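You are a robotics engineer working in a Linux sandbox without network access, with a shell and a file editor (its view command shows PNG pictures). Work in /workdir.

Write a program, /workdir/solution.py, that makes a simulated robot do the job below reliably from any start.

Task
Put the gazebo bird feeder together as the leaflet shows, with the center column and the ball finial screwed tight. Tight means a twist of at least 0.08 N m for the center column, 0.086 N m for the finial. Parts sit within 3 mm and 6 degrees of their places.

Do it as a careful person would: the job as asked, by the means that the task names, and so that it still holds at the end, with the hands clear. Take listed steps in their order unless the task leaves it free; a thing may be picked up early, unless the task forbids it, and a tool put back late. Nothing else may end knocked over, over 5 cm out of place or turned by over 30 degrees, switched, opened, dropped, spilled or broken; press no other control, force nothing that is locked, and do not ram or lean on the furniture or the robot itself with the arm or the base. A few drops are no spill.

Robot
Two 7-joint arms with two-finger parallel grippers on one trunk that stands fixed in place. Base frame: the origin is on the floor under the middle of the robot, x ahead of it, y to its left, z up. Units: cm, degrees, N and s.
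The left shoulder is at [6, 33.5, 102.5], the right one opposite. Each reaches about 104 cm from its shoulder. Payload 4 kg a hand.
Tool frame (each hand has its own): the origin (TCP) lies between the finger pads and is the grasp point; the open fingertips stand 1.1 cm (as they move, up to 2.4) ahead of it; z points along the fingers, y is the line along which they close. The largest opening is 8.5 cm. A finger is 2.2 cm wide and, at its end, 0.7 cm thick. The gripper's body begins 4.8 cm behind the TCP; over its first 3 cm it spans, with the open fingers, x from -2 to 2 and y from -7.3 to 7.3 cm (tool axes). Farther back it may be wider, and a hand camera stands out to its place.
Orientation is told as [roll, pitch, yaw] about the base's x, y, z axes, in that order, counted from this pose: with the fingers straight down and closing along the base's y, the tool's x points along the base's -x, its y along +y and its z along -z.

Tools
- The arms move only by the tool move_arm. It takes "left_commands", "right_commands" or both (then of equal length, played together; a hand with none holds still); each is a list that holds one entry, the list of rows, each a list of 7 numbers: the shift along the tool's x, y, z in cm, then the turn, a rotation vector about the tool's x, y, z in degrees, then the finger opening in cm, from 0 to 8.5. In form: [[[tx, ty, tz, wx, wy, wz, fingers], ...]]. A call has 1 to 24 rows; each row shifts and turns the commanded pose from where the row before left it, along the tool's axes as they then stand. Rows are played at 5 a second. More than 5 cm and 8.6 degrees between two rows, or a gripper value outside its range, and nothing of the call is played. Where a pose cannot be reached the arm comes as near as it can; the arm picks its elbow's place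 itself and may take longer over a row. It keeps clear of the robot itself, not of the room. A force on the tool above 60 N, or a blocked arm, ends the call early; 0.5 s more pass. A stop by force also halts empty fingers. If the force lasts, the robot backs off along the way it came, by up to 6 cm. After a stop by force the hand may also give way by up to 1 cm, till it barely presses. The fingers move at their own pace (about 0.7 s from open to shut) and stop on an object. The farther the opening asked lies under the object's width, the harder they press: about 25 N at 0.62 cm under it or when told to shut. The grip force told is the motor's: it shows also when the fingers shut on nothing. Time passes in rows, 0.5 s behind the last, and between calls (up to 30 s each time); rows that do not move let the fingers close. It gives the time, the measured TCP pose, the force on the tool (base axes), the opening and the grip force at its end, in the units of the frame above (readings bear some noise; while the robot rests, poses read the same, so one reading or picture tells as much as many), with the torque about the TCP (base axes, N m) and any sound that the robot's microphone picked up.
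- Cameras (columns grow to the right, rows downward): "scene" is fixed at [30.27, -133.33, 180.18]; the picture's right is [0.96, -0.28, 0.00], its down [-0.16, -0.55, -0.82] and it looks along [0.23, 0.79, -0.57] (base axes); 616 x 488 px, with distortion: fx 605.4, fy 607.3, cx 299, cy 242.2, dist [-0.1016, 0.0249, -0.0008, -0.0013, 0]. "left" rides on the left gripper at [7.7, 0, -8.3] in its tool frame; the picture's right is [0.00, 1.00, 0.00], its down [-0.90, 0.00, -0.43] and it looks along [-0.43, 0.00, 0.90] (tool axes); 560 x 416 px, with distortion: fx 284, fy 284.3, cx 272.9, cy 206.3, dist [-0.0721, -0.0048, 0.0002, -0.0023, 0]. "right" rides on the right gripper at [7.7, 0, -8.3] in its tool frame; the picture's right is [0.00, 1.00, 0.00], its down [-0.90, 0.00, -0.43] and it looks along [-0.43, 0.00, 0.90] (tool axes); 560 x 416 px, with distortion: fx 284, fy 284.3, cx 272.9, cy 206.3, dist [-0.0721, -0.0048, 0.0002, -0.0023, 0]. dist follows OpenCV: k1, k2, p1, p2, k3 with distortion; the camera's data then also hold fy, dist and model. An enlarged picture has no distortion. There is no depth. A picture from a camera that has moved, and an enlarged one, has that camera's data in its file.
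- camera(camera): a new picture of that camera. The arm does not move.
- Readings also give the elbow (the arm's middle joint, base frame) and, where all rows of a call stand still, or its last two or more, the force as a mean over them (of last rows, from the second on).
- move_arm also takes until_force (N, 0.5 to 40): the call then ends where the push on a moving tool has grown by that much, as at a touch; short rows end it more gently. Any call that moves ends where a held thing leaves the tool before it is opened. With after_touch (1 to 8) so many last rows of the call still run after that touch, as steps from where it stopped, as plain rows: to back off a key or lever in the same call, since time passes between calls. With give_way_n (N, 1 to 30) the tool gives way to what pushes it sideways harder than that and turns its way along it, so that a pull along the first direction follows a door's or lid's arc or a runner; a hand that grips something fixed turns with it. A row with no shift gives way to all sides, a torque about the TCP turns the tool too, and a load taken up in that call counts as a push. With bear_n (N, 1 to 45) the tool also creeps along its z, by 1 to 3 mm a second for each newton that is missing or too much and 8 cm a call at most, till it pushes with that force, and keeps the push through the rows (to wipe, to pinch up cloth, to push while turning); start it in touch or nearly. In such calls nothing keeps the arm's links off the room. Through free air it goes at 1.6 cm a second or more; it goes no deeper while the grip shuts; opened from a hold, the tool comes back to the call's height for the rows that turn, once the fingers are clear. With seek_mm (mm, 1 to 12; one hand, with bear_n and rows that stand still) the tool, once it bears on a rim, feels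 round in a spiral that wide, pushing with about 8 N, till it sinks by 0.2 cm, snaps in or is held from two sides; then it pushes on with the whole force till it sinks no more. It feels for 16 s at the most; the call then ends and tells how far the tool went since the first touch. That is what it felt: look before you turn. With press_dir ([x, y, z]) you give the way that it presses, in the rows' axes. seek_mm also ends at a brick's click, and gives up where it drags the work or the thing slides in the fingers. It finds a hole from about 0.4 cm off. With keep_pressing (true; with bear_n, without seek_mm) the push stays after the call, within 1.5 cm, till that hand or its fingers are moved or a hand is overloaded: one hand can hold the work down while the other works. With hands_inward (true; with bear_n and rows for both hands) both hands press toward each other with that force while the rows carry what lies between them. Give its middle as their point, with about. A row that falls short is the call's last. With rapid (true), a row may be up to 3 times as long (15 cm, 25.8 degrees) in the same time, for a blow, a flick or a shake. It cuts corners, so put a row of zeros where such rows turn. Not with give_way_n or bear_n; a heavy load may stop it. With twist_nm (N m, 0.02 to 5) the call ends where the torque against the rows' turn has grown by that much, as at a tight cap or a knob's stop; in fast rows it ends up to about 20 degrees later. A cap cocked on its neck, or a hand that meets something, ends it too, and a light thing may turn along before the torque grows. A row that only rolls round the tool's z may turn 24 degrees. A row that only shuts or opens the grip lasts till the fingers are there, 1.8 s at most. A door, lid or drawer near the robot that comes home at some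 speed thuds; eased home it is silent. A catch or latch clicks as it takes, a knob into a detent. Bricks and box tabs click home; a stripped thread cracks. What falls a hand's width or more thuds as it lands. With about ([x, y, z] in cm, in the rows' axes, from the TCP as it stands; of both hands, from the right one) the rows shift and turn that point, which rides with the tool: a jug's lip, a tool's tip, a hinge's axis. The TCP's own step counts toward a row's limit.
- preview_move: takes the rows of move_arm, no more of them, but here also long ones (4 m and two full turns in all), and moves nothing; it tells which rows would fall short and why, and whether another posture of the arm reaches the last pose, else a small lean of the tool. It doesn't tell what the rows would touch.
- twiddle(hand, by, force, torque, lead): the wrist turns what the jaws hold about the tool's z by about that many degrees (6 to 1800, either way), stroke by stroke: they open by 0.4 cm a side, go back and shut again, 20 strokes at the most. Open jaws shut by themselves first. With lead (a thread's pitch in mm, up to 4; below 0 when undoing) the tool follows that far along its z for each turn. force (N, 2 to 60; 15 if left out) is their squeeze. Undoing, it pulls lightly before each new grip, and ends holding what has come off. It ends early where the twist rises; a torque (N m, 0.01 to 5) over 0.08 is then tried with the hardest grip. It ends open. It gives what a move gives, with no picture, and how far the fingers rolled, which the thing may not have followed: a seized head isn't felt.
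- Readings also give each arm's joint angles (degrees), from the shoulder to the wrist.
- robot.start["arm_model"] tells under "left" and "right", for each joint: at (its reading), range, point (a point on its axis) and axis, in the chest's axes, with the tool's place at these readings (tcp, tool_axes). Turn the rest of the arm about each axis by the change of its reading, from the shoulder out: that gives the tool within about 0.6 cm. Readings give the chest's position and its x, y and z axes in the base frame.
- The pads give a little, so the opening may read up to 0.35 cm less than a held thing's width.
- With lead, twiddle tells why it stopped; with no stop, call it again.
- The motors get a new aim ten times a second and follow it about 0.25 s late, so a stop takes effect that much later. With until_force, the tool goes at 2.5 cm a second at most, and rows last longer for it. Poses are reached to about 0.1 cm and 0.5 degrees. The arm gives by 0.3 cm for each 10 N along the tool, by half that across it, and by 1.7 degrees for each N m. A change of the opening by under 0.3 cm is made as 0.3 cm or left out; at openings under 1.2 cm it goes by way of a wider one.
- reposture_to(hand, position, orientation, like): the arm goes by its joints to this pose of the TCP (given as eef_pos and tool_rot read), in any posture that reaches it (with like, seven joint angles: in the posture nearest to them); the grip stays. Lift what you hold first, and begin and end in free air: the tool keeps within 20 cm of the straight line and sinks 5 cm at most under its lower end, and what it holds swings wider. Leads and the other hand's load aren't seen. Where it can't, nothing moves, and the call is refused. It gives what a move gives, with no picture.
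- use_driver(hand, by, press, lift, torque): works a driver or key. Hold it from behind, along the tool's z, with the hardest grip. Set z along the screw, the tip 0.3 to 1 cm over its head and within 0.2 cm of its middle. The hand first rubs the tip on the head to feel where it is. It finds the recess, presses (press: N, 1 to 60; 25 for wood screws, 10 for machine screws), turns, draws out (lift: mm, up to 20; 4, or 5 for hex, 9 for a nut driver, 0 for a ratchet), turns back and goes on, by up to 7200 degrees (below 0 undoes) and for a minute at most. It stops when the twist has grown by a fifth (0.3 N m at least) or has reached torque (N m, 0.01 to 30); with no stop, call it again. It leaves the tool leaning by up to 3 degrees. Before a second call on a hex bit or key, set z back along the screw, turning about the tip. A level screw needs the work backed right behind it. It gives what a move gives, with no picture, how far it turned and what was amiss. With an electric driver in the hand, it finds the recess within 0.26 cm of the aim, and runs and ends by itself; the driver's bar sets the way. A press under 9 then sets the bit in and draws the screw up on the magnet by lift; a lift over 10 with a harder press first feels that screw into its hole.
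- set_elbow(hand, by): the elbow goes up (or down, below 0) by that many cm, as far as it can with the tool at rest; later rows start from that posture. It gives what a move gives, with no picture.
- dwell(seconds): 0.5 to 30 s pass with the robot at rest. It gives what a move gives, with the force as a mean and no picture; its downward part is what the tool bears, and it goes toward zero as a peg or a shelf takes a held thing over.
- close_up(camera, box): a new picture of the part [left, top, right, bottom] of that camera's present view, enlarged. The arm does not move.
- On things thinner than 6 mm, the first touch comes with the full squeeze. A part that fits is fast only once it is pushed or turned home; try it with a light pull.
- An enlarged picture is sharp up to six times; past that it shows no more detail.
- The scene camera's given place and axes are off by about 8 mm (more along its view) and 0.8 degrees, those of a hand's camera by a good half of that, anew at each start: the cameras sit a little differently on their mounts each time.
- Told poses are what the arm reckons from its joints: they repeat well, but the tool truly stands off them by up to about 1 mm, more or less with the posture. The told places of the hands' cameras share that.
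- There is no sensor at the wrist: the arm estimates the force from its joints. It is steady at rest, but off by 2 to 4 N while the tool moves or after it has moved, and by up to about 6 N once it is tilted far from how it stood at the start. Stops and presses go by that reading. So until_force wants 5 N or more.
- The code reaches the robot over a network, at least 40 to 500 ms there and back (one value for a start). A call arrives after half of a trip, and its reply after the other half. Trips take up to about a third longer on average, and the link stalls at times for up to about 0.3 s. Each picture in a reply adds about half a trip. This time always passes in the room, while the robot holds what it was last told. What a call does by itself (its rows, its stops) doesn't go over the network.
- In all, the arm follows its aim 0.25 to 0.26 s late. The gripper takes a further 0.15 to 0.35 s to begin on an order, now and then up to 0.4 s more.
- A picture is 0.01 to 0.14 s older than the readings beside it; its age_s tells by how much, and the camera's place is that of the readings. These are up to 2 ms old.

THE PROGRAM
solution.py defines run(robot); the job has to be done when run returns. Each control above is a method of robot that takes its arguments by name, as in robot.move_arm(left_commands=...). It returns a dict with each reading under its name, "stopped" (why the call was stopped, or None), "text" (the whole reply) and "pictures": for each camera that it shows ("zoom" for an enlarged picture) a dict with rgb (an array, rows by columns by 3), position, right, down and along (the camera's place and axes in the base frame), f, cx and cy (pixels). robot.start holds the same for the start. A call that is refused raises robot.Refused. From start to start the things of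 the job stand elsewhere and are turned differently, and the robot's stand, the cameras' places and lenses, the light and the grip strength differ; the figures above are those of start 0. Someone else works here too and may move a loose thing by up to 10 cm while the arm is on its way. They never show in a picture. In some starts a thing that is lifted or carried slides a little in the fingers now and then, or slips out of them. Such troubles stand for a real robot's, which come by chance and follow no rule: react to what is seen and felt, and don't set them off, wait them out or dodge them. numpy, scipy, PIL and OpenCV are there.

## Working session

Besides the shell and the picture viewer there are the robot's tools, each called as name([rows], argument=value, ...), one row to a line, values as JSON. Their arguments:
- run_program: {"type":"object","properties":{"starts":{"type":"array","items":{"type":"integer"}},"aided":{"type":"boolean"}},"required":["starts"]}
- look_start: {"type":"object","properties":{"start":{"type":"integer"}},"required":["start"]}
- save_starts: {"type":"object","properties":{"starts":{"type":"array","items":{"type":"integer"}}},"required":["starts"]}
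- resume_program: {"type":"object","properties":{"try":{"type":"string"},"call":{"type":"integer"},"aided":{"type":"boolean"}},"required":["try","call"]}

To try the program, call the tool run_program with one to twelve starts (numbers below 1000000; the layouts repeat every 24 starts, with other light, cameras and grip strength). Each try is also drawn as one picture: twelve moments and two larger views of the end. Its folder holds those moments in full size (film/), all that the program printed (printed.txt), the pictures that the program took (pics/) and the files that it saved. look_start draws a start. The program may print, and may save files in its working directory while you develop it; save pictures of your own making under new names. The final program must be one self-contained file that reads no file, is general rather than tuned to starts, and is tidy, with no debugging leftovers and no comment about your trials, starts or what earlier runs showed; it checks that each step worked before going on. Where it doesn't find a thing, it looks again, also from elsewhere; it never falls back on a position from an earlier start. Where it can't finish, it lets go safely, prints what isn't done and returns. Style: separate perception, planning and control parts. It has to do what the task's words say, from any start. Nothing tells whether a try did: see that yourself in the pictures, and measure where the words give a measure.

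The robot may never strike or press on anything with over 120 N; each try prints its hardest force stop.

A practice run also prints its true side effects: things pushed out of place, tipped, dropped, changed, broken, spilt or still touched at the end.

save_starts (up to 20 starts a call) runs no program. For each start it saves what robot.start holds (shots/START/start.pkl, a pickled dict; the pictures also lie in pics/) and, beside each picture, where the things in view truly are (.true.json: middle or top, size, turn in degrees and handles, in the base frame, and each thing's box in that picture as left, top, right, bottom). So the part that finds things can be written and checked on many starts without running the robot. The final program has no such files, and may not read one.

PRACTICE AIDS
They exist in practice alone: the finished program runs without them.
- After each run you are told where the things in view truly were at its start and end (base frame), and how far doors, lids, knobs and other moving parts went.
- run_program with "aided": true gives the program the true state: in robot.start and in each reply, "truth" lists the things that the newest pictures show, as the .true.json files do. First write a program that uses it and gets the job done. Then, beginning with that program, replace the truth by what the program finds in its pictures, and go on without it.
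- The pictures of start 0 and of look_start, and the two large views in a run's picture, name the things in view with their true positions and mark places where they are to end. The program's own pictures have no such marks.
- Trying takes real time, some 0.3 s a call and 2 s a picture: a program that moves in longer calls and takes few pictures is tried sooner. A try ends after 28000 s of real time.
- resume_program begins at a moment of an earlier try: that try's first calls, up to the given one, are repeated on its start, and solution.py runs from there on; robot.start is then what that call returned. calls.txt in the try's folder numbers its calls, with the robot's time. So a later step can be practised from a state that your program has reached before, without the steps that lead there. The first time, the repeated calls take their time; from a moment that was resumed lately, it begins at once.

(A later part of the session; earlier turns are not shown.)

```bash
cd /workdir && cat src/50_job.py
```

```text
# ======================================================================================================
# The job
# ======================================================================================================

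LOOKOUTS = [[((64, 16, 102), 85, 5), ((58, 16, 112), 0, 27), ((60, 10, 102), -135, 5)],
            [((52, 34, 103), -100, 5), ((72, 34, 104), 20, 30), ((68, 4, 104), -30, 30)]]
NUDGES = [np.zeros(3)] * 2 + [*(0.08 * heading(np.array([0, 180, 90, 270]))), *(0.16 * heading(SIX_WAYS + 30))]
SEEN = 0.45
ATTEMPTS = 7


class Job:
    """Knows where everything is, and puts the feeder together step by step."""

    def __init__(self, robot):
        self.arms = Rig(robot).arms
        self.base = Thing(BASE, Frame())
        self.missing = [self.base] + [Thing(kind, Frame()) for kind in (RING, ROOF, RAILING_RACK, POST_RACK, TUBE, FINIAL)]
        self.loose = []
        self.steps = list(STEPS)
        self.part = self.origin = None
        self.setbacks = 0

    @property
    def things(self):
        return families(self.loose)

    @property
    def step(self):
        return self.steps[0]

    @property
    def seat(self):
        return self.base.frame * self.step.seat

    def spare(self, kind):
        return [thing for thing in self.things if thing.kind is kind and thing not in self.base.riders]

    def carrier(self, part):
        return next(thing for thing in self.loose + self.missing if part in thing.family)

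    def single_out(self, part):
        """Count the part as a thing of its own, no longer as one that sits in a rack."""
        if self.carrier(part) is not part:
            self.carrier(part).riders.remove(part)
            self.loose.append(part)

    # Looking

    def look_around(self, lookouts):
        views = []
        for side, arm in self.arms.items():
            if not arm.load:
                home = tool_frame(parked(side).p, 0)
                for place, azimuth, tilt in lookouts:
                    if azimuth < 0 < arm.tool.yaw * SIDES[side] - 90:
                        arm.glide(home, 4.5)
                    arm.glide(tool_frame(np.multiply(place, (1, SIDES[side], 1)), azimuth * SIDES[side], tilt), 4.5)
                    views.append(arm.look())
                arm.glide(home, 4.5)
                arm.park(self.things)
        return views

    def survey(self):
        """Find the kit, and work out from its larger things how the cameras sit on the hands."""
        for arm in self.arms.values():
            arm.rise()
            arm.reposture(parked(arm.side))
        views = self.look_around(LOOKOUTS[0])
        while self.missing[0].kind is not TUBE:
            find(self.missing[0], views, self.things)
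            self.loose.append(self.missing.pop(0))
        calibrate(self.loose, views)
        self.take_stock(views)

    def take_stock(self, views):
        """See which things are still in their places, and look for the others, also from elsewhere."""
        held = [arm.load for arm in self.arms.values()]
        for thing in [thing for thing in self.loose if thing not in held]:
            share, count = confirm(thing, views, self.things)
            if share < SEEN and (count > 30 or thing is self.part):
                self.loose.remove(thing)
                self.missing.append(thing)
        if not self.find_missing(views) and not self.find_missing(views + self.look_around(LOOKOUTS[1])):
            raise Mishap(f"the {self.missing[0].kind.name} is nowhere to be seen")
        if self.part and self.part not in self.loose and support([self.part], views, self.things)[0] < 0.3:
            self.single_out(self.part)
            self.take_stock(views)

    def find_missing(self, views):
        for thing in sorted(self.missing, key=lambda thing: -len(thing.skin)):
            share = 0
            if thing is self.part and thing is not self.base:
                for frame in (self.origin, self.seat.shifted(UP * self.step.thread)):
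                    if share < SEEN:
                        thing.move_to(frame)
                        share = confirm(thing, views, self.things)[0]
            if share >= SEEN or find(thing, views, self.things) >= SEEN:
                self.missing.remove(thing)
                self.loose.append(thing)
        return not self.missing

    def observe(self, arm):
        """Views of the base and the part in work: from the working hand, and from the other where it sees them."""
        watcher = arm.other
        lookout = plan_lookout(watcher.side, watcher.tool, self.part, self.things + [arm.hand], arm.limbs)
        if lookout is not None:
            watcher.glide(lookout)
        points = skins([self.part] + self.base.family)
        return [view for view in (arm.look(points), watcher.look(points)) if view]

    def track_base(self, views, *guesses):
        track([(Guess.resting(self.base, 0.15, 1), Guess.resting(self.base, 0.8, 12)), *guesses], views, self.things)
        if support(self.base.family, views, self.things)[0] < SEEN:
            raise Mishap("the base is not where it was")

    def measure(self, arm):
        """See how the held part stands to the base."""
        guesses = Guess.held(arm.load, arm.tool, 0.06, 0.6), Guess.held(arm.load, arm.tool, 0.5, 6)
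        self.track_base(self.observe(arm), guesses)

    def inspect(self, arm):
        """See that the part stands over its seat, and give how high."""
        part, views = self.part, self.observe(arm)
        height = part.frame.p[2] - self.seat.p[2]
        self.track_base(views)
        part.move_to(self.seat.shifted(UP * height))
        upright = Guess(part, part.frame, (0.06, 0.06, 0.3, 0.4, 0.4, 1))
        if self.step.thread:
            search(upright, views, self.things)
        else:
            track([(upright, Guess(part, part.frame, (0.2, 0.2, 0.6, 3, 3, 3)))], views, self.things)
        if support([part], views, self.things)[0] < 0.3 or not self.seated():
            raise Mishap(f"the {part.kind.name} does not sit in its place")
        return part.frame.p[2] - self.seat.p[2]

    def seated(self):
        """Whether the part in work sits in its place, or on its thread if it has one."""
        if not self.part or self.part.kind is not self.step.kind:
            return False
        offset = self.seat.inverse() * self.part.frame
        return max(length(offset.p[:2]), abs(offset.p[2])) < 0.35 + self.step.thread and arccos(offset.z[2]) < 5

    # Handling

    def take(self, transfer):
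        """Go to a part, look where exactly it is, and grip it."""
        arm, part = self.arms[transfer.side], transfer.part
        carrier, hold = self.carrier(part), part.frame.inverse() * transfer.pick
        self.part, self.origin, self.setbacks = part, part.frame, 0
        arm.other.park(self.things)
        arm.opening = transfer.grasp.opening
        arm.travel(transfer.pick * STAND_OFF, self.things)
        arm.raise_elbow()
        views = [arm.look(np.vstack([part.skin, near(skins(carrier.family), part.middle, 9)]))]
        track([(Guess.resting(carrier, 0.15, 1), Guess.resting(carrier, 0.8, 6))], views, self.things)
        if support(carrier.family, views, self.things)[0] < SEEN:
            raise Mishap(f"the {part.kind.name} is not where it was")
        arm.close_in(part.frame * hold, transfer.grasp)
        if not arm.grip():
            raise Mishap(f"the fingers did not close on the {part.kind.name}")
        self.single_out(part)
        miss = arm.tool.inverse() * part.frame * hold
        part.move_to(arm.tool * Frame(miss.p * (1, 0, 1), turn(turn_of(miss.R) * Y_AXIS)) * hold.inverse())
        arm.load = part
        return arm

    def placing(self, arm, goal, rise):
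        place = plan_place(arm.side, arm.tool, arm.load, arm.grasp, goal, rise, self.things)
        if place is None:
            raise Mishap(f"the {arm.load.kind.name} sits too badly in the fingers")
        return place

    def carry(self, arm, place, rise):
        arm.travel(place.shifted(UP * rise), self.things)
        arm.raise_elbow()

    def fetch(self, transfer, rise):
        arm = self.take(transfer)
        arm.glide(arm.tool.shifted(UP * LIFT), 0.7)
        self.carry(arm, transfer.place, rise)
        return arm

    def set_down(self, arm, goal):
        """Lower the held part onto the table, and leave it there."""
        part = arm.load
        place = self.placing(arm, goal, 0).shifted(UP * -0.1)
        if not (arm.feel(place, 7, 0.3) or arm.feel(place, 7, 0.3)) and arm.tool.p[2] > place.p[2] + 1:
            raise Mishap(f"the {part.kind.name} does not come down onto the table")
        arm.leave()
        part.move_to(goal)

    def put_down(self, arm):
        goal = plan_put_down(arm.side, arm.tool, arm.load, arm.grasp, self.things)
        if goal is None:
            raise Mishap(f"there is no room to put the {arm.load.kind.name} down")
        self.carry(arm, self.placing(arm, goal, LIFT), LIFT)
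        self.set_down(arm, goal)

    def insert(self, arm):
        """Lower the held part onto its seat, looking again and trying a hair aside where it catches."""
        part, step = arm.load, self.step
        poise = step.engage + 0.7
        if step.entry > poise + 2:
            self.measure(arm)
            place = self.placing(arm, self.seat, step.entry)
            arm.travel(place.shifted(UP * step.entry), self.things)
            for height in (step.entry - 0.6, poise):
                station = place.shifted(UP * height)
                if not (arm.feel(station, 8) or arm.feel(station, 6)):
                    raise Mishap(f"the {part.kind.name} met something on its way down")
        for nudge in NUDGES:
            self.measure(arm)
            place = self.placing(arm, self.seat, step.entry).shifted(nudge)
            foot = (place * arm.tool.inverse() * part.frame).p
            arm.glide(place.shifted(UP * (poise - 0.15)), 0.4)
            arm.glide(arm.tool.shifted(foot + UP * (step.engage + 0.2) - part.frame.p), 0.2)
            arm.feel(arm.tool.shifted(foot - UP * 0.25 - part.frame.p), 6, 0.15)
            if self.seated():
                return arm.leave()
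            arm.glide(arm.tool.shifted(UP * max(poise + foot[2] - part.frame.p[2], 0.7)), 0.4)
        raise Mishap(f"the {part.kind.name} does not go into its seat")

    def screw(self):
        """Turn the part down until it sits on its seat and two further turns of the fingers take it no deeper.

        By then the fingers slip on it or the base turns along, and either takes over twice the twist asked for.
        """
        plan = plan_strokes(self.part, self.things)
        if plan is None:
            raise Mishap(f"no hand can turn the {self.part.kind.name}")
        side, grasp, hold, sweep = plan
        arm = self.arms[side]
        arm.other.park(self.things)
        arm.opening = grasp.opening
        self.carry(arm, Frame(self.part.frame.p) * spin(-sweep) * hold * STAND_OFF, 0)
        height, turns, stalls = self.inspect(arm), 0, 0
        while turns < self.step.turns + 8:
            axis, yaw = Frame(self.seat.p + UP * height), self.base.frame.yaw
            strokes = round((720 if height > 0.25 else 360) / sweep)
            arm.close_in(axis * spin(-sweep) * hold, grasp)
            arm.wind(axis, hold, sweep, strokes)
            arm.leave()
            turns += strokes * sweep / 360
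            before, height = height, self.inspect(arm)
            base_turned = abs(wrap(self.base.frame.yaw - yaw, BASE.period)) > 12
            stalls += height < 0.2 and (before - height < 0.04 or base_turned)
            if stalls >= 2 and turns > self.step.turns + 1:
                return
        raise Mishap(f"the {self.part.kind.name} does not screw down")

    # The order of work

    def make_room(self):
        """Shift the base to where the arms reach it well, with the finial out of its way."""
        base, last, (finial,) = self.base, STEPS[-1], self.spare(FINIAL)
        shift = plan_site(base, self.steps, self.things)
        site = shift.goal if shift else base.frame
        swept = [Thing(BASE, frame) for frame in between(base.frame, site, 3)]
        later = swept + [t for t in self.things if t is not finial] + [Thing(s.kind, site * s.seat) for s in STEPS[:-1]]
        direct = plan_transfer([finial], site * last.seat, last.entry, later)
        if direct is None or direct.cost > 4 or clearance(FINIAL.shape, finial.frame[None], skins(swept))[0] < 2.5:
            self.set_aside(finial, site * last.seat, last.entry, later)
        if shift:
            arm = self.take(shift)
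            arm.glide(arm.tool.shifted(UP * 0.6), 0.3)
            arm.glide((site * base.frame.inverse() * arm.tool).shifted(UP * 0.6), 1.0)
            self.set_down(arm, site)

    def set_aside(self, part, goal, rise, later):
        transfer = plan_aside(part, goal, rise, self.things, later)
        if transfer:
            self.set_down(self.fetch(transfer, LIFT), transfer.goal)

    def plan_fetch(self):
        """How to fetch the next part. If no hand can, the base is shifted, and then the part laid down anew."""
        step, parts = self.step, self.spare(self.step.kind)

        def lay_anew():
            self.set_aside(parts[0], self.seat, step.entry, [t for t in self.things if t is not parts[0]])

        for remedy in (self.make_room, lay_anew, None):
            transfer = plan_transfer(parts, self.seat, step.entry, self.things)
            if transfer:
                return transfer
            if remedy:
                remedy()
        raise Mishap(f"no hand can bring the {step.kind.name} to its seat")

    def fit_part(self):
        """Bring the next part to its seat, screw it down if it has a thread, and see that it sits there."""
        step = self.step
        arm = next((arm for arm in self.arms.values() if arm.load), self.arms["left"])
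        if arm.load:
            self.carry(arm, self.placing(arm, self.seat, step.entry), step.entry)
        elif not self.seated():
            arm = self.fetch(self.plan_fetch(), step.entry)
        if arm.load:
            self.insert(arm)
        if step.turns:
            self.screw()
        else:
            self.inspect(arm)
        self.part.move_to(self.seat)
        self.loose.remove(self.part)
        self.base.riders.append(self.part)
        self.part = None
        self.steps.pop(0)

    def withdraw(self):
        """Bring both hands up and out of the way. A part that is only being carried stays in its hand."""
        for arm in sorted(self.arms.values(), key=lambda arm: arm.tool.p[2]):
            if arm.grasp and arm.load in (None, self.base):
                arm.leave()
            arm.rise()
            arm.park(self.things)

    def recover(self):
        """After a mishap: withdraw, see where everything is now, and put down a part that gives trouble again."""
        self.withdraw()
        self.take_stock(self.look_around(LOOKOUTS[0]))
        self.setbacks += 1
        for arm in self.arms.values():
            if arm.load and (self.setbacks > 1 or arm.load.kind is not self.step.kind):
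                self.put_down(arm)

    def persist(self, action):
        for attempt in range(1, ATTEMPTS + 1):
            try:
                if attempt > 1:
                    self.recover()
                return action()
            except Mishap as mishap:
                if attempt == ATTEMPTS:
                    raise
                print(f"Looking again, as {mishap}.")

    def assemble(self):
        while self.steps:
            self.persist(self.fit_part)

    def stand_clear(self):
        """End with empty hands, away from the work."""
        for _ in range(3):
            with contextlib.suppress(Mishap):
                self.withdraw()
                for arm in self.arms.values():
                    if arm.load:
                        self.put_down(arm)
                        self.withdraw()
                return

    def run(self):
        try:
            self.survey()
            self.persist(self.make_room)
            self.assemble()
            print("The bird feeder is put together.")
        except Mishap as mishap:
            print(f"Stopped, as {mishap}. Not done: {', '.join(step.kind.name for step in self.steps)}.")
        self.stand_clear()


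def run(robot):
    Job(robot).run()
```

```bash
cd /workdir && cat src/30_planning.py
```

```text
# ======================================================================================================
# Planning: which arm takes a part how, where the base should stand, and by which way a hand travels
# ======================================================================================================

SIDES = {"left": 1, "right": -1}
UPPER_ARM, FOREARM, WRIST_TO_TCP = 42.08, 31.43, 30.95
CAMERA_ON_TOOL = Frame((7.7, 0, -8.3), np.array([(0, 1, 0), (-0.903, 0, -0.43), (-0.43, 0, 0.903)]).T)
STAND_OFF = Frame(UP * -7.0)
LIFT = 3.5
TRAVEL_CLEARANCE = 2.0
ARM_THICKNESS = 13.0


@dataclass
class Grasp:
    """The tool's placement on a part, the part's width there, and the opening to come and go with."""
    tool: Frame
    width: float
    opening: float
    cost: float
    for_lying: bool


def pinches(point, azimuth, tilts, width, play, below=9.0, beyond=9.0, for_lying=False):
    """Grasps about a point of a part, with the fingertips at most that far below it and beyond it."""
    grasps = []
    for tilt, flip in itertools.product(tilts, (0, 180)):
        cos, sin, _ = np.maximum(abs(heading(tilt)), 1e-6)
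        overlap = min(1.85, (below - 1.1 * sin) / cos, (beyond - 1.1 * cos) / sin)
        tool = tool_frame(point, azimuth, tilt) * Frame.upright(UP * (overlap - fingertip(width)), flip)
        grasps.append(Grasp(tool, width, round(width + play, 1), tilt / 100 + flip / 600, for_lying))
    return grasps


ANY_TILT, SIDEWAYS = range(0, 76, 15), (60, 75, 90)
GRASPS = {
    BASE: [grasp for way in (0, 180) for grasp in pinches((0, 5.45, 2.0), way, (0, 15, 30, 45), 5.6, 1.2, below=0.6)],
    COLUMN: pinches((0, 0, 17.4), 0, ANY_TILT, 1.6, 1.6)
    + pinches((0, 0, 15), 0, SIDEWAYS, 1.6, 1.6, beyond=0.6, for_lying=True),
    TUBE: pinches((0, 0, 8.0), 0, (45, 55, 65, 75, 90), 5.6, 2.0),
    RAILING: pinches((-1.25, 0, 4.6), 0, (33, 40, 47), 0.9, 0.7, below=1.5)
    + pinches((0, 0, 4.3), 90, SIDEWAYS, 4.6, 0.9, beyond=0.3, for_lying=True),
    POST: pinches((0, 0, 8.6), 0, ANY_TILT, 1.6, 1.4)
    + pinches((0, 0, 8), 0, SIDEWAYS, 1.6, 1.4, beyond=0.6, for_lying=True),
    RING: [grasp for way, x in ((0, 0), (0, -1.1), (180, 0), (180, 1.1))
           for grasp in pinches((x, 6.235, 0.9), way, (15, 30, 45), 2.77, 1.1, below=0.7)],
    ROOF: pinches((0, 0, 8.7), 0, (0, 15, 30, 45, 60), 3.81, 1.6, below=1.15),
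    FINIAL: pinches((0, 0, 3.1), 0, ANY_TILT, 3.2, 1.6, below=1.9)
    + pinches((0, 0, 3.1), 0, (60, 75, 90, 105), 3.2, 1.6, beyond=1.35, for_lying=True),
}


@dataclass
class Step:
    """A part's seat in the base's frame.

    The part comes straight down from entry and first meets its mate at engage. If it has a thread, it comes to
    rest that much too high, and about so many turns take it down.
    """
    kind: Kind
    seat: Frame
    entry: float
    engage: float
    thread: float = 0.0
    turns: float = 0.0


STEPS = [Step(COLUMN, Frame(UP * FLOOR), 3.5, 1.2, thread=0.5, turns=4),
         Step(TUBE, Frame(UP * FLOOR), 22.5, 1.4),
         *(Step(RAILING, seat, 6.5, 1.4) for seat in RAILING_SEATS),
         *(Step(POST, seat, 7.2, 1.4) for seat in POST_SEATS),
         Step(RING, Frame(UP * (FLOOR + 9.6)), 13.1, 1.2),
         Step(ROOF, Frame(UP * (FLOOR + 10.2)), 12.5, 0.9),
         Step(FINIAL, Frame(UP * (FLOOR + 19.5)), 3.4, 1.3, thread=0.6, turns=7.5)]


def shoulder(side):
    return np.array([6.0, 33.0 * SIDES[side], 102.5])


def posture(side, tools):
    """The joint angles that reach the tool placements with the elbow up, and how far the wrist is from the shoulder."""
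    wrist = tools.p - WRIST_TO_TCP * tools.z - shoulder(side)
    stretch, swing = length(wrist), bearing(wrist)
    rise = arccos(wrist[..., 2] / stretch) - arccos((UPPER_ARM ** 2 + stretch ** 2 - FOREARM ** 2) / (2 * UPPER_ARM * stretch))
    bend = arccos((stretch ** 2 - UPPER_ARM ** 2 - FOREARM ** 2) / (2 * UPPER_ARM * FOREARM))
    pitch, hinge = heading(rise + bend), heading(swing + 90)
    forearm = heading(swing) * pitch[..., 1:2] + UP * pitch[..., :1]
    hand = np.stack([np.cross(hinge, forearm), hinge, forearm], -2) @ tools.R
    sign = SIDES[side]
    return np.stack([-sign * swing, rise, 0 * rise, bend, sign * bearing(hand[..., 2]), arccos(hand[..., 2, 2]),
                     -sign * bearing(hand[..., 2, :])], -1), stretch


def limbs(side, tools, elbows=None):
    """Points along the arm's middle line, and its camera. Unless told otherwise, the elbow is up."""
    if elbows is None:
        joints = posture(side, tools)[0]
        lean = heading(joints[..., 1])
        elbows = shoulder(side) + UPPER_ARM * (heading(-SIDES[side] * joints[..., 0]) * lean[..., 1:2] + UP * lean[..., :1])
    chain = [shoulder(side), elbows, tools.p - WRIST_TO_TCP * tools.z, tools.p, (tools * CAMERA_ON_TOOL).p]
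    return np.concatenate([np.linspace(a, b, 7, axis=-2) for a, b in zip(chain, chain[1:])], -2)


def arm_gap(side, tools, other_limbs):
    """For each tool placement, the room between this arm and the other."""
    return length(limbs(side, tools)[..., None, :] - other_limbs).min((-1, -2)) - ARM_THICKNESS


def penalty(value, easy, limit):
    """Nothing up to easy, then growing to 3 at the limit, and infinite past it."""
    share = np.maximum((value - easy) / (limit - easy), 0)
    return np.where(share > 1, np.inf, 3 * share ** 2)


def strain(side, tools):
    """How awkward the tool placements are for that arm: near full stretch, a straight wrist or a joint's end."""
    joints, stretch = posture(side, tools)
    twist, bend, roll = np.moveaxis(abs(joints[..., 4:]), -1, 0)
    return (penalty(stretch, 62, 71.8) + penalty(stretch, 40, 30) + penalty(twist, 80, 145)
            + penalty(bend, 45, 18) + penalty(bend, 100, 114) + penalty(roll, 110, 162))


def skins(things):
    return np.vstack([thing.skin for thing in things] + [np.zeros((0, 3))])


def near(points, centre, radius):
    return points[length(points - centre) < radius]


def clearance(shape, frames, points, enough=3.0):
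    """For each placement of the shape, its distance from the nearest of the points."""
    low, high = shape.corners.min(0) - enough, shape.corners.max(0) + enough
    gaps = np.full(len(frames), enough)
    for i, frame in enumerate(frames):
        local = frame.into(points)
        local = local[((local > low) & (local < high)).all(1)]
        if len(local):
            gaps[i] = min(enough, shape.distance(local).min())
    return gaps


def headroom(shape, frames):
    return frames.out(shape.corners)[..., 2].min(-1) - TABLE


@functools.lru_cache(maxsize=None)
def holds(kind):
    """Every grasp's tool placements on a part, once for each turn that leaves the part alike."""
    return spin(np.arange(0, 360, kind.period or 15))[None] * Frame.join([grasp.tool for grasp in GRASPS[kind]])[:, None]


def reach_cost(side, tools, rise):
    return np.maximum.reduce([strain(side, t) for t in (tools, tools * STAND_OFF, tools.shifted(UP * rise))])


def crowding(grasp, tools, rise, points):
    """How near the hand comes to the points as it closes in on each placement and rises from it."""
    open_hand, shut_hand = hand_kind(grasp.opening).shape, hand_kind(round(grasp.width, 1)).shape
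    gaps = np.where(headroom(shut_hand, tools) > 0.1, 3.0, 0.0)
    stations = [(open_hand, tools * Frame(STAND_OFF.p * share)) for share in (0, 0.3, 0.6, 1)]
    stations += [(shut_hand, tools.shifted(UP * height)) for height in np.arange(rise, 0, -3)]
    for shape, frames in stations:
        clear = gaps > 0.15
        gaps[clear] = np.minimum(gaps[clear], clearance(shape, frames[clear], points, 1.5))
    return penalty(gaps, 1.5, 0.15)


def hold_costs(kind, frame, rise, points):
    """What it costs to take or leave a part that is placed so: by arm, grasp and turn."""
    tools = frame * holds(kind)
    costs = np.array([reach_cost(side, tools, rise) for side in SIDES])
    costs[:, abs(tools.R[..., 2, 1]) > max(0.14, abs(tools.R[..., 2, 1]).min() + 0.05)] = np.inf
    for g, grasp in enumerate(GRASPS[kind]):
        reached = np.isfinite(costs[:, g]).any(0)
        if reached.any():
            costs[:, g, reached] += crowding(grasp, tools[g][reached], rise, points) + grasp.cost / 2
    return costs


def pick_costs(part, things, rise=LIFT):
    frame = part.frame.shifted(UP * max(0, -headroom(part.kind.shape, part.frame)))
    costs = hold_costs(part.kind, frame, rise, skins(t for t in things if t is not part))
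    costs[:, [grasp.for_lying and part.frame.z[2] > 0.7 for grasp in GRASPS[part.kind]]] = np.inf
    return costs


@dataclass
class Transfer:
    side: str
    part: Thing
    grasp: Grasp
    pick: Frame
    place: Frame
    goal: Frame
    cost: float


def plan_transfer(parts, goal, rise, things):
    """The best way to bring one of the parts to the goal, or None."""
    kind, plans = parts[0].kind, []
    places = goal * holds(kind)
    place_costs = hold_costs(kind, goal, rise, skins(t for t in things if [t] != parts))
    for part in parts:
        picks = part.frame * holds(kind)
        turning = arccos((np.einsum("gaij,gbij->gab", picks.R, places.R) - 1) / 2)
        costs = pick_costs(part, things)[..., None] + place_costs[:, :, None] + turning / 200
        s, g, a, b = best = np.unravel_index(costs.argmin(), costs.shape)
        if np.isfinite(costs[best]):
            plans.append(Transfer(list(SIDES)[s], part, GRASPS[kind][g], picks[g, a], places[g, b], goal, costs[best]))
    return min(plans, key=lambda plan: plan.cost, default=None)


def plan_place(side, tool, part, grasp, goal, rise, things):
    """The tool placement that sets a part, as it now sits in the hand, on the goal, or None."""
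    relative = (goal.inverse() * part.frame).R
    yaw, period = bearing(np.array([relative[0, 0] + relative[1, 1], relative[1, 0] - relative[0, 1]])), part.kind.period
    turns = wrap(np.arange(0, 360, period or 15))
    tools = goal * spin(turns + (round(yaw / period) * period if period else yaw)) * (part.frame.inverse() * tool)
    points = skins(t for t in things if t is not part)
    poised = length((tools.p[0] - tool.p)[:2]) < 4 and posture(side, tools[0])[1] < 72.3
    if poised and clearance(hand_kind(grasp.opening).shape, tools[:1], points)[0] > -0.15:
        return tools[0]
    costs = reach_cost(side, tools, rise) + crowding(grasp, tools, rise, points) + abs(turns) / 200
    return tools[costs.argmin()] if np.isfinite(costs.min()) else None


def free_places(part, things):
    """For one roomy spot on the table after another, the ways in which the part could rest there."""
    points, size = skins(t for t in things if t is not part), length(part.skin - part.middle).max()
    spots = WORK_AREA[(WORK_AREA[:, 0] > points[:, 0].min() + size + 2) & (abs(WORK_AREA[:, 1]) < abs(points[:, 1]).max())]
    far = np.min([length((spots - shoulder(side))[:, :2]) for side in SIDES], 0)
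    merits = np.minimum(length((spots[:, None] - points[::4])[..., :2]).min(1), size + 8) \
        - 0.03 * length(spots - part.frame.p) - 0.5 * np.maximum(far - 66, 0)
    ways = Frame.join([spin(rest_yaws(part.kind, rest, 45)) * centred(part.kind, rest) for rest in part.kind.rests])
    for _ in range(6):
        spot = spots[merits.argmax()]
        merits[length(spots - spot) < 8] = -np.inf
        yield ways.shifted(spot)[clearance(part.kind.shape, ways.shifted(spot), points) > 2]


def unsteadiness(kind, frame):
    return 0 if (frame.z[2] > 0.9) == (kind not in (COLUMN, RAILING, POST)) else 3


def plan_aside(part, goal, rise, things, later):
    """A transfer of the part to a free spot from which it can go to the goal among the later things, or None."""
    plans = []
    for frames in free_places(part, things + later):
        for frame in frames:
            first = plan_transfer([part], frame, LIFT, things)
            second = first and plan_transfer([Thing(part.kind, frame)], goal, rise, later)
            if second:
                first.cost += second.cost + unsteadiness(part.kind, frame)
                plans.append(first)
        if any(plan.cost < 5 for plan in plans):
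            break
    return min(plans, key=lambda plan: plan.cost, default=None)


def plan_put_down(side, tool, part, grasp, things):
    """A free place on the table for the part as it sits in the hand, or None."""
    places = itertools.chain.from_iterable(free_places(part, things))
    return next((frame for frame in sorted(places, key=lambda frame: unsteadiness(part.kind, frame))
                 if plan_place(side, tool, part, grasp, frame, LIFT, things) is not None), None)


def best_stroke(costs):
    """Of costs by turn, 15 degrees apart: the cost, last turn and sweep of the best run of turns to screw through."""
    worst, runs = costs, []
    for count in range(1, 17):
        worst = np.maximum(worst, np.roll(costs, count, -1))
        runs.append(worst + 12 / count)
    runs = np.stack(runs, -1).reshape(costs.shape[:-1] + (-1,))
    first, count = np.divmod(runs.argmin(-1), 16)
    return runs.min(-1), first, 15.0 * (count + 1)


def plan_strokes(part, things):
    """The arm, grasp, first tool placement and clockwise sweep to screw the upright part down with, or None."""
    frame = Frame(part.frame.p)
    costs, first, sweep = best_stroke(hold_costs(part.kind, frame, 0, skins(t for t in things if t is not part)))
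    s, g = best = np.unravel_index(costs.argmin(), costs.shape)
    if np.isfinite(costs[best]):
        return list(SIDES)[s], GRASPS[part.kind][g], holds(part.kind)[g, first[best]], sweep[best]
    return None


def site_costs(sites, base, steps, things):
    """For each place of the base, how awkward the steps would be there."""
    total, built, waiting = np.zeros(len(sites)), list(base.family), [t for t in things if t not in base.family]
    for step in steps:
        part = next(t for t in waiting if t.kind is step.kind)
        waiting.remove(part)
        tools, points = step.seat * holds(step.kind), skins(built)
        snug = np.array([crowding(grasp, base.frame * t, step.entry, points) for grasp, t in zip(GRASPS[step.kind], tools)])
        fixed = np.array([snug, snug])
        if step.kind is not FINIAL:
            fixed += pick_costs(part, waiting).min(2, keepdims=True)
        best = np.full(len(sites), 12.0)
        for side, costs in zip(SIDES, fixed):
            fair = costs < fixed.min() + 4
            if fair.any():
                best = np.minimum(best, (reach_cost(side, sites[:, None] * tools[fair], step.entry) + costs[fair]).min(1))
        total += best ** 2
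        if step.turns:
            strokes = [best_stroke(reach_cost(side, sites[:, None, None] * tools, 0))[0].min(1) for side in SIDES]
            total += 3 * np.minimum(np.min(strokes, 0), 12) ** 2
        if step.kind is RAILING:
            tall = skins(waiting)
            tall = tall[tall[:, 2] > TABLE + 8]
            total += np.minimum(penalty(length((sites.p[:, None] - tall)[..., :2]).min(1), 17, 13), 12)
        built.append(Thing(step.kind, base.frame * step.seat))
    return total


def plan_site(base, steps, things):
    """How to shift the base to where the steps are easiest, or None if it stands well enough."""
    others = [t for t in things if t not in base.family and t.kind is not FINIAL]
    points = skins(others)
    shifts = np.mgrid[-24:7:2, -24:25:2, 0:1].reshape(3, -1).T
    spots = base.frame.p + shifts
    spots = spots[(spots[:, 0] > points[:, 0].min() + 11) & (length((spots[:, None] - points)[..., :2]).min(1) > 10)]
    turns = np.arange(-25, 26, 10)
    sites = Frame.join([base.frame, Frame.upright(spots[:, None], base.frame.yaw + turns)])
    sites = sites[np.r_[True, clearance(BASE.shape, sites[1:], points) > 1.8]]
    costs = site_costs(sites, base, steps, things) + np.r_[0, 12 + 0.5 * length(sites.p[1:] - base.frame.p)]
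    handle = base.riders[0] if base.riders else base
    seat, grip_costs = base.frame.inverse() * handle.frame, pick_costs(handle, others + base.family, 0)
    elbow_room = min(1.2, clearance(BASE.shape, sites[:1], points)[0] - 0.1)
    for i in itertools.takewhile(bool, np.argsort(costs)):
        if clearance(BASE.shape, between(base.frame, sites[i], 12), points).min() < elbow_room:
            continue
        if any(np.isinf(pick_costs(t, others + [Thing(BASE, sites[i])])).all() for t in others if t.kind is TUBE):
            continue
        shift_costs = grip_costs + hold_costs(handle.kind, sites[i] * seat, 0, points)
        s, g, a = best = np.unravel_index(shift_costs.argmin(), shift_costs.shape)
        if np.isfinite(shift_costs[best]):
            hold = seat * holds(handle.kind)[g, a]
            return Transfer(list(SIDES)[s], base, GRASPS[handle.kind][g], base.frame * hold, sites[i] * hold, sites[i], 0)
    return None


def between(start, goal, shares):
    """Placements on the straight way: at these shares of it, or so many evenly spaced."""
    shares = np.arange(1, shares + 1) / shares if np.isscalar(shares) else shares
    return Frame(start.p + along(goal.p - start.p, shares), turn(along(turn_of(goal.R @ start.R.T), shares)) @ start.R)


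def effort(start, goal):
    """The length of a move, with 2 degrees counted as 1 cm."""
    return np.hypot(length(goal.p - start.p), arccos(((start.R * goal.R).sum((-1, -2)) - 1) / 2) / 2)


def plan_route(side, start, goal, bodies, things, other_limbs):
    """Corners of a way for the tool along which the bodies, each a shape and its frame on the tool, touch nothing."""
    points = skins(things)

    def room(tools):
        return np.min([np.minimum(clearance(shape, tools * frame, points), headroom(shape, tools * frame))
                       for shape, frame in bodies] + [arm_gap(side, tools, other_limbs)], 0)

    ends = Frame.join([start, goal])
    room_at_ends, strained = room(ends), np.isinf(strain(side, ends))

    def passable(tools):
        away = effort(tools[:, None], ends)
        fine = np.isfinite(strain(side, tools)) | (strained & (away < 8)).any(1)
        needed = np.minimum(TRAVEL_CLEARANCE, (room_at_ends - 0.35 + 0.15 * np.maximum(away - 4, 0)).min(1))
        fine[fine] = room(tools[fine]) > needed[fine]
        return fine

    nodes = Frame.join([ends, ends * STAND_OFF] + [ends.shifted(UP * rise) for rise in (4, 8, 13, 19, 26)])
    for count in (30, 100, 250):
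        extra = between(start, goal, DICE.uniform(0, 1, count)).shifted(DICE.uniform((-12, -12, 0), (2, 12, 24), (count, 3)))
        easy = tool_frame(extra.p, bearing(extra.p - shoulder(side)) + DICE.uniform(-110, 110, count), DICE.uniform(0, 50, count))
        nodes = Frame.join([nodes, extra[::2], easy[1::2]])
        nodes = nodes[passable(nodes)]
        costs = effort(nodes[:, None], nodes[None]) + 6
        checked = set()
        for _ in range(400):
            distances, previous = dijkstra(costs, indices=1, return_predecessors=True)
            if np.isinf(distances[0]):
                break
            path = [0]
            while path[-1] != 1:
                path.append(previous[path[-1]])
            leg = next((leg for leg in zip(path, path[1:]) if leg not in checked), None)
            if leg is None:
                return nodes[path[1:]]
            checked.add(leg)
            tools = between(nodes[leg[0]], nodes[leg[1]], int(costs[leg] / 1.5) - 2)
            toll = np.minimum(strain(side, tools), 3).sum() if passable(tools).all() else np.inf
            costs[leg] = costs[leg[::-1]] = costs[leg] + toll
    return None


def watching(target, azimuth, pitch, distance):
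    """Tool placement whose camera, slung under the hand, looks at the target from that side."""
    tool = tool_frame(target, azimuth, 25.45 - pitch)
    return tool * Frame(-CAMERA_ON_TOOL.p - distance * CAMERA_ON_TOOL.z)


def parked(side):
    """Where an idle hand waits, out of the other's way and with the table in view."""
    return tool_frame((50, 38 * SIDES[side], 110), 115 * SIDES[side], -25)


def plan_lookout(side, tool, part, things, other_limbs):
    """A placement, a straight and roomy way off, from which that hand sees clearly more of the part, or None."""
    points, skin = skins(things), part.skin

    def roomy(way):
        return (strain(side, way).max() < 2.5 and arm_gap(side, way, other_limbs).min() > 8
                and clearance(hand_kind(8.5).shape, way, points, 6.0).min() > 5)

    azimuths, pitches = np.mgrid[70:171:20, 45:76:15].reshape(2, -1)
    lookouts = watching(part.middle, SIDES[side] * azimuths, pitches, 45)
    tools = Frame.join([tool] + [lookout for lookout in lookouts if roomy(between(tool, lookout, 6))])
    seen = [in_sight(eye, skin, [t for t in things if t is not part]).mean() for eye in (tools * CAMERA_ON_TOOL).p]
    return tools[int(np.argmax(seen))] if seen[0] < 0.6 * max(seen) else None
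```

```bash
cd /workdir && cat src/20_perception.py
```

```text
# ======================================================================================================
# Perception: colours tell roughly where a thing lies, its edges tell exactly
# ======================================================================================================

CELL = 0.5
TABLE_GRID = np.moveaxis(np.mgrid[42:108:CELL, -70:70:CELL, TABLE:TABLE + 1][..., 0], 0, -1)
WORK_AREA = TABLE_GRID[12:-12:4, 8:-8:4].reshape(-1, 3)
VIEW_DOUBT = np.array([0.04, 0.04, 0.04, 0.04, 0.04, 0.04])
MOUNT_DOUBT = np.array([0.3, 0.3, 0.8, 0.5, 0.5, 0.5])
EDGE_WAYS = 8
DARK = 40


class View:
    """An enlarged picture with its camera's place, and the robot's hands as they stood."""

    def __init__(self, picture, side, mounts, hands):
        u, _, vt = np.linalg.svd(np.array([picture["right"], picture["down"], picture["along"]]).T)
        self.told = Frame(picture["position"], u @ vt)
        self.side, self.mounts, self.hands = side, mounts, hands
        self.correct(mounts[side])
        self.focal, self.centre = picture["f"], np.array([picture["cx"], picture["cy"]])
        self.rgb = cv2.GaussianBlur(np.asarray(picture["rgb"], np.float32), (0, 0), 0.9)
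        self.size = np.array(self.rgb.shape[1::-1])
        self.slopes = np.gradient(np.log(self.rgb + DARK), axis=(1, 0))
        self.grain = max(float(np.median(length(np.hypot(*self.slopes)))), 0.004)
        self.edge_maps = {}

    def correct(self, correction):
        self.correction, self.camera = correction, self.told * Frame.step(correction)

    def project(self, points):
        """Pixels of the points, and the cm that a pixel spans there."""
        local = self.camera.into(points)
        scale = np.maximum(local[..., 2], 1.0) / self.focal
        return local[..., :2] / scale[..., None] + self.centre, scale

    def shows(self, pixels):
        return ((pixels > 3) & (pixels < self.size - 4)).all(-1)

    def read(self, layers, pixels, layer=0):
        u, v = np.moveaxis(np.clip(pixels.round(), 0, self.size - 1).astype(int), -1, 0)
        return layers[layer, v, u]

    def edge_map(self, slack):
        """For each direction, how clearly an edge runs that way within so many pixels."""
        if 0 not in self.edge_maps:
            normals = heading(np.arange(EDGE_WAYS) * 180 / EDGE_WAYS + 90).astype(np.float32)
            across = np.array([length(self.slopes[0] * x + self.slopes[1] * y) for x, y, _ in normals])
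            excess = np.maximum(across - 1.8 * np.roll(across, EDGE_WAYS // 2, 0) - self.grain, 0)
            self.edge_maps[0] = excess / (excess + 2 * self.grain)
        if slack not in self.edge_maps:
            disc = cv2.getStructuringElement(cv2.MORPH_ELLIPSE, (2 * slack + 1, 2 * slack + 1))
            self.edge_maps[slack] = np.array([cv2.GaussianBlur(cv2.dilate(layer, disc), (0, 0), slack * 0.6)
                                              for layer in self.edge_maps[0]])
        return self.edge_maps[slack]

    def edginess(self, points, tangents, slack):
        """How clearly the picture has each of these edges, give or take slack cm."""
        pixels, scale = self.project(points)
        way = bearing(self.project(points + 0.05 * tangents)[0] - pixels) * EDGE_WAYS / 180
        layers = self.edge_map(int(min(slack / np.median(scale), 20)))
        return self.read(layers, pixels, way.round().astype(int) % EDGE_WAYS) * self.shows(pixels)

    def nearest_edges(self, points, tangents, reach):
        """For each model edge: the direction across it, how many cm off the picture's edge lies, and how surely."""
        pixels, scale = self.project(points)
        run = unit(self.project(points + 0.05 * tangents)[0] - pixels)
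        across = run[:, ::-1] * (-1, 1)
        span = max(reach / np.median(scale), 2.0)
        steps = np.arange(-np.ceil(span) - 2, np.ceil(span) + 3)
        grid = (pixels[:, None] + across[:, None] * steps[:, None]).astype(np.float32)
        profile = np.mean([cv2.remap(self.rgb, grid + (k * run[:, None]).astype(np.float32), None, cv2.INTER_CUBIC,
                                     borderMode=cv2.BORDER_REPLICATE) for k in (-1.5, 0, 1.5)], 0)
        slope = length(profile[:, 2:] - profile[:, :-2]) / 2
        before, peak, after, steps = slope[:, :-2], slope[:, 1:-1], slope[:, 2:], steps[2:-2]
        contrast = peak / (profile[:, 2:-2].mean(2) + DARK)
        strength = ((peak >= before) & (peak > after)) * np.clip(contrast / self.grain / 4 - 0.35, 0, 1)
        best = np.arange(len(points)), (strength * np.exp(-(steps / span) ** 2)).argmax(1)
        offset = steps[best[1]] + (before - after)[best] / np.minimum((before - 2 * peak + after)[best], -1e-9) / 2
        normal = np.c_[across, -(across * (pixels - self.centre)).sum(1) / self.focal] @ self.camera.R.T
        return normal, offset * scale, strength[best] * self.shows(pixels), np.hypot(0.04, 0.4 * scale)

    def sees(self, points, things):
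        return self.shows(self.project(points)[0]) & in_sight(self.camera.p, points, self.hands + things)

    def edges_of(self, members, things):
        """Points and directions of the members' edges that this view can show."""
        outlines = [(m.frame, *m.kind.shape.outline(m.frame.into(self.camera.p))) for m in members]
        points = np.vstack([frame.out(p[0]) for frame, p, _ in outlines])
        tangents = np.vstack([t[0] @ frame.R.T for frame, _, t in outlines])
        seen = self.sees(points, list({*things, *members}))
        seen &= length(np.cross(tangents, unit(points - self.camera.p))) > 0.25
        return points[seen], tangents[seen]

    def colours(self):
        """For each colour of the kit, how much each pixel has it. The table top is the standard."""
        spots = WORK_AREA[self.sees(WORK_AREA, [])]
        table = self.read(self.rgb[None], self.project(spots)[0]) if len(spots) > 20 else self.rgb.reshape(-1, 3)
        red, green, blue = np.moveaxis(np.log((self.rgb + 4) / (np.percentile(table, 40, 0) + 4)), -1, 0)

        def above(value, low, high):
            return np.clip((value - low) / (high - low), 0, 1)[None]

        warm, leafy = above(red - blue, 0.25, 0.5), above(green - np.maximum(red, blue), 0.05, 0.2)
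        plain = (1 - warm) * (1 - leafy)
        return {"white": plain * above(green, 0.3, 0.7), "wood": warm * above(red, 0.0, 0.4), "green": leafy,
                "brown": warm * above(-green, -0.4, 0.0),
                "glass": (1 - warm) * above(green - red, 0.02, 0.1) * above(blue - green, -0.2, -0.1)}


def in_sight(eye, points, things):
    """Which of the points none of the things hides from the eye."""
    seen = np.ones(len(points), bool)
    for thing in things:
        if seen.any():
            start = eye + 2.5 * unit(points[seen] - eye)
            margin = 0.15 if thing.kind.name == "hand" else -0.06
            seen[seen] = ~thing.kind.shape.hides(thing.frame.into(start), thing.frame.into(points[seen]), margin)
    return seen


@dataclass
class Guess:
    """A thing whose placement is in doubt by so much: shifts along, and turns about, the axes."""
    thing: Thing
    axes: Frame
    doubt: tuple

    @staticmethod
    def resting(thing, shift, yaw):
        return Guess(thing, Frame(thing.middle), (shift, shift, 0.03, 0.01, 0.01, yaw))

    @staticmethod
    def held(thing, tool, slide, swing):
        """Between the pads a thing can slide and swing, and only a ball can roll as well."""
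        roll = swing / 2 if thing.kind is FINIAL else 0.12
        return Guess(thing, tool * Frame(UP), (slide, 0.03, slide, roll, swing, roll))


def best_step(members, axes, doubt, views, things):
    """The step, within the doubt, that brings the members' edges into best agreement with the pictures."""
    edges = [(view, *view.edges_of(members, things)) for view in views]
    stride = 1 + sum(len(points) for _, points, _ in edges) // 300
    edges = [(view, points[::stride], tangents[::stride]) for view, points, tangents in edges if len(points)]
    best = np.zeros((1, 6))
    for spread in (1.0, 0.35, 0.12) if edges else ():
        trials = np.vstack([best, best[DICE.integers(len(best), size=700)] + DICE.normal(0, spread, (700, 6))])
        motions = axes.motion(trials * doubt)
        slack = 0.3 * spread * max(doubt[:3])
        scores = np.hstack([view.edginess(motions.out(points), tangents @ motions.R.swapaxes(1, 2), slack)
                            for view, points, tangents in edges]).mean(1) - 0.004 * (trials ** 2).sum(1)
        best = trials[np.argsort(-scores)[:10]]
    return best[0] * doubt


def search(guess, views, things):
    """Move the guessed thing to the best place within its doubt."""
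    guess.thing.move(guess.axes.motion(best_step(guess.thing.family, guess.axes, guess.doubt, views, things)))
    fit([guess], views, things, (0.25, 0.15, 0.1))


def fit(guesses, views, things, reaches=(0.3, 0.2, 0.12, 0.08), calibrate=False):
    """Lay the guessed things' edges on those in the pictures by robust least squares.

    Each view's place is an unknown too and, to calibrate, so is how each camera sits on its hand.
    """
    mounts = views[0].mounts
    sides = list(mounts) if calibrate else []
    doubt = np.array([g.doubt for g in guesses] + [VIEW_DOUBT] * len(views) + [MOUNT_DOUBT] * len(sides))
    state = np.array([np.zeros(6)] * len(guesses) + [view.correction - mounts[view.side] for view in views]
                     + [mounts[side] for side in sides])
    origins = [guess.thing.frame for guess in guesses]

    def effect(axes, points, normals):
        normals = normals @ axes.R
        return np.c_[normals, np.radians(np.cross(axes.into(points), normals))]

    for reach in reaches:
        rows = []
        for (i, guess), (j, view) in itertools.product(enumerate(guesses), enumerate(views, len(guesses))):
            points, tangents = view.edges_of(guess.thing.family, things)
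            if len(points):
                normals, *match = view.nearest_edges(points, tangents, reach)
                effects = np.zeros((len(points),) + state.shape)
                effects[:, i] = effect(guess.axes, points, normals)
                effects[:, j] = -effect(view.camera, points, normals)
                if calibrate:
                    effects[:, sides.index(view.side) - len(sides)] = effects[:, j]
                rows.append((effects.reshape(len(points), -1), *match))
        if not rows:
            return
        effects, offsets, strength, noise = (np.concatenate(column) for column in zip(*rows))
        change = np.zeros(state.size)
        for tolerance in (reach, reach / 2, reach / 4):
            weights = strength / noise ** 2 / (1 + ((offsets - effects @ change) / np.maximum(tolerance, noise)) ** 2) ** 2
            change = np.linalg.solve(effects.T * weights @ effects + np.diag(doubt.ravel() ** -2.0),
                                     effects.T @ (weights * offsets) - (state / doubt ** 2).ravel())
        state = state + change.reshape(state.shape)
        mounts.update(zip(sides, state[len(guesses) + len(views):]))
        for guess, origin, step in zip(guesses, origins, state):
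            guess.thing.move_to(guess.axes.motion(step) * origin)
        for view, step in zip(views, state[len(guesses):]):
            view.correct(mounts[view.side] + step)


def support(members, views, things):
    """The share of the members' edges that the pictures bear out, and how many edge points could be seen."""
    found = []
    for view in views:
        points, tangents = view.edges_of(members, things)
        if len(points):
            _, offsets, strength, noise = view.nearest_edges(points, tangents, 0.1)
            found += list((abs(offsets) < 2.2 * noise) & (strength > 0.15) & (view.edginess(points, tangents, 0.1) > 0.1))
    return (np.mean(found) if found else 0.0), len(found)


def colour_scores(model, placements, views, things):
    """How well the model, placed each way and over each cell of the table, covers its colours and leaves none around."""
    masks = [free_map(view, things) for view in views]

    @functools.cache
    def layer(colour, height):
        total = count = 0
        for view, mask in zip(views, masks):
            pixels = view.project(TABLE_GRID + UP * height)[0]
            free = view.shows(pixels) * view.read(mask, pixels)
            total, count = total + view.read(view.colours[colour], pixels) * free, count + free
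        return np.pad(total / (count + 0.3), 50).astype(np.float32)

    skin = model.kind.shape.skin
    outward = unit(skin - skin.mean(0))
    fringe = np.vstack([skin + 1.5 * outward, skin - 1.5 * outward])
    heights = placements[0].out(fringe)[:, 2] - placements[0].out(skin)[:, 2].min()
    probes = [(fringe[(model.kind.shape.distance(fringe) > 0.8) & (abs(heights - 1) < 1.5)], model.kind.colour, -0.7)]
    colours = sorted({member.kind.colour for member in model.family})
    for colour in colours:
        points = np.vstack([m.skin * 0.9 + m.middle * 0.1 if m is model else m.skin * 0.4 + m.middle * 0.6
                            for m in model.family if m.kind.colour == colour])
        probes.append((model.frame.into(points), colour, 1 / len(colours)))
    scores = np.zeros((len(placements),) + TABLE_GRID.shape[:2], np.float32)
    for points, colour, weight in probes:
        for score, placed in zip(scores, placements.out(DICE.permutation(points)[:90])):
            for i, j, height in (placed / (CELL, CELL, 1) + (50, 50, 0)).round().astype(int):
                score += weight / len(placed) * layer(colour, height)[i:i + len(score), j:j + score.shape[1]]
    return scores.reshape(len(placements), -1)


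def free_map(view, things):
    """Marks the pixels that neither the hands nor the known things cover."""
    free = np.ones(view.size[::-1], np.uint8)
    for thing in view.hands + things:
        for piece in thing.kind.shape.pieces:
            pixels, scale = view.project(thing.frame.out(piece.points))
            if scale.min() * view.focal > 1.5:
                cv2.fillConvexPoly(free, cv2.convexHull(pixels.round().astype(np.int32)), 0)
    return free[None]


def edge_score(kind, frames, views, slack):
    total = count = 0
    for view in views:
        points, tangents = kind.shape.outline(frames.into(view.camera.p))
        chosen = DICE.permutation(points.shape[1])[:80]
        points, tangents = frames.out(points[:, chosen]), tangents[:, chosen] @ frames.R.swapaxes(1, 2)
        total = total + view.edginess(points, tangents, slack).mean(1)
        count = count + view.shows(view.project(points)[0]).mean(1)
    return total / (count + 0.3)


def find(thing, views, things):
    """Look all over the table for the thing. Puts it at the likeliest place and gives its support there."""
    kind, findings = thing.kind, []
    for rest in kind.rests:
        yaws = rest_yaws(kind, rest, 7.5)
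        placements = spin(yaws) * centred(kind, rest)
        colours = colour_scores(thing, placements, views, things)
        way, cell = top = np.unravel_index(np.argsort(-colours, None)[:1500], colours.shape)
        places, colours = TABLE_GRID.reshape(-1, 3)[cell], colours[top]
        frames = placements[way].shifted(places)
        scores = colours + edge_score(kind, frames, views, 0.4)
        for _ in range(4):
            i = scores.argmax()
            thing.move_to(frames[i])
            for view in views:
                view.correct(view.mounts[view.side])
            search(Guess.resting(thing, 0.6, 5), views, things)
            share, count = support(thing.family, views, things)
            findings.append((share * count / (count + 20) + colours[i], share, thing.frame))
            scores[(length(places - places[i]) < 2.5) & (abs(wrap(way - way[i], len(yaws))) < 3)] = -np.inf
    _, share, frame = max(findings, key=lambda finding: finding[0])
    thing.move_to(frame)
    return share


def calibrate(found, views):
    """Work out how the cameras sit on the hands from things that they saw from several sides."""
    members = families(found)
    for view in views:
        view.correct(view.correction - best_step(members, view.camera, MOUNT_DOUBT, [view], members))
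    for reaches in ((0.6, 0.6, 0.4, 0.3), (0.5, 0.3, 0.2, 0.1, 0.1)):
        fit([Guess.resting(thing, 1, 5) for thing in found], views, members, reaches, calibrate=True)


def track(guesses, views, things):
    """Update things from new views. Each comes with a narrow guess, and a wide one that counts if clearly better."""
    chosen = []
    for narrow, wide in guesses:
        thing, expected = narrow.thing, narrow.thing.frame
        fit([narrow], views, things)
        unmoved = support(thing.family, views, things)[0]
        search(wide, views, things)
        share, count = support(thing.family, views, things)
        moved = (share - unmoved) * count > 6 + 0.05 * count
        if not moved:
            thing.move_to(expected)
        chosen.append(wide if moved else narrow)
    fit(chosen, views, things)


def confirm(thing, views, things):
    """The support for the thing's being where it is thought to be."""
    fit([Guess.resting(thing, 0.15, 1)], views, things)
    return support(thing.family, views, things)
```

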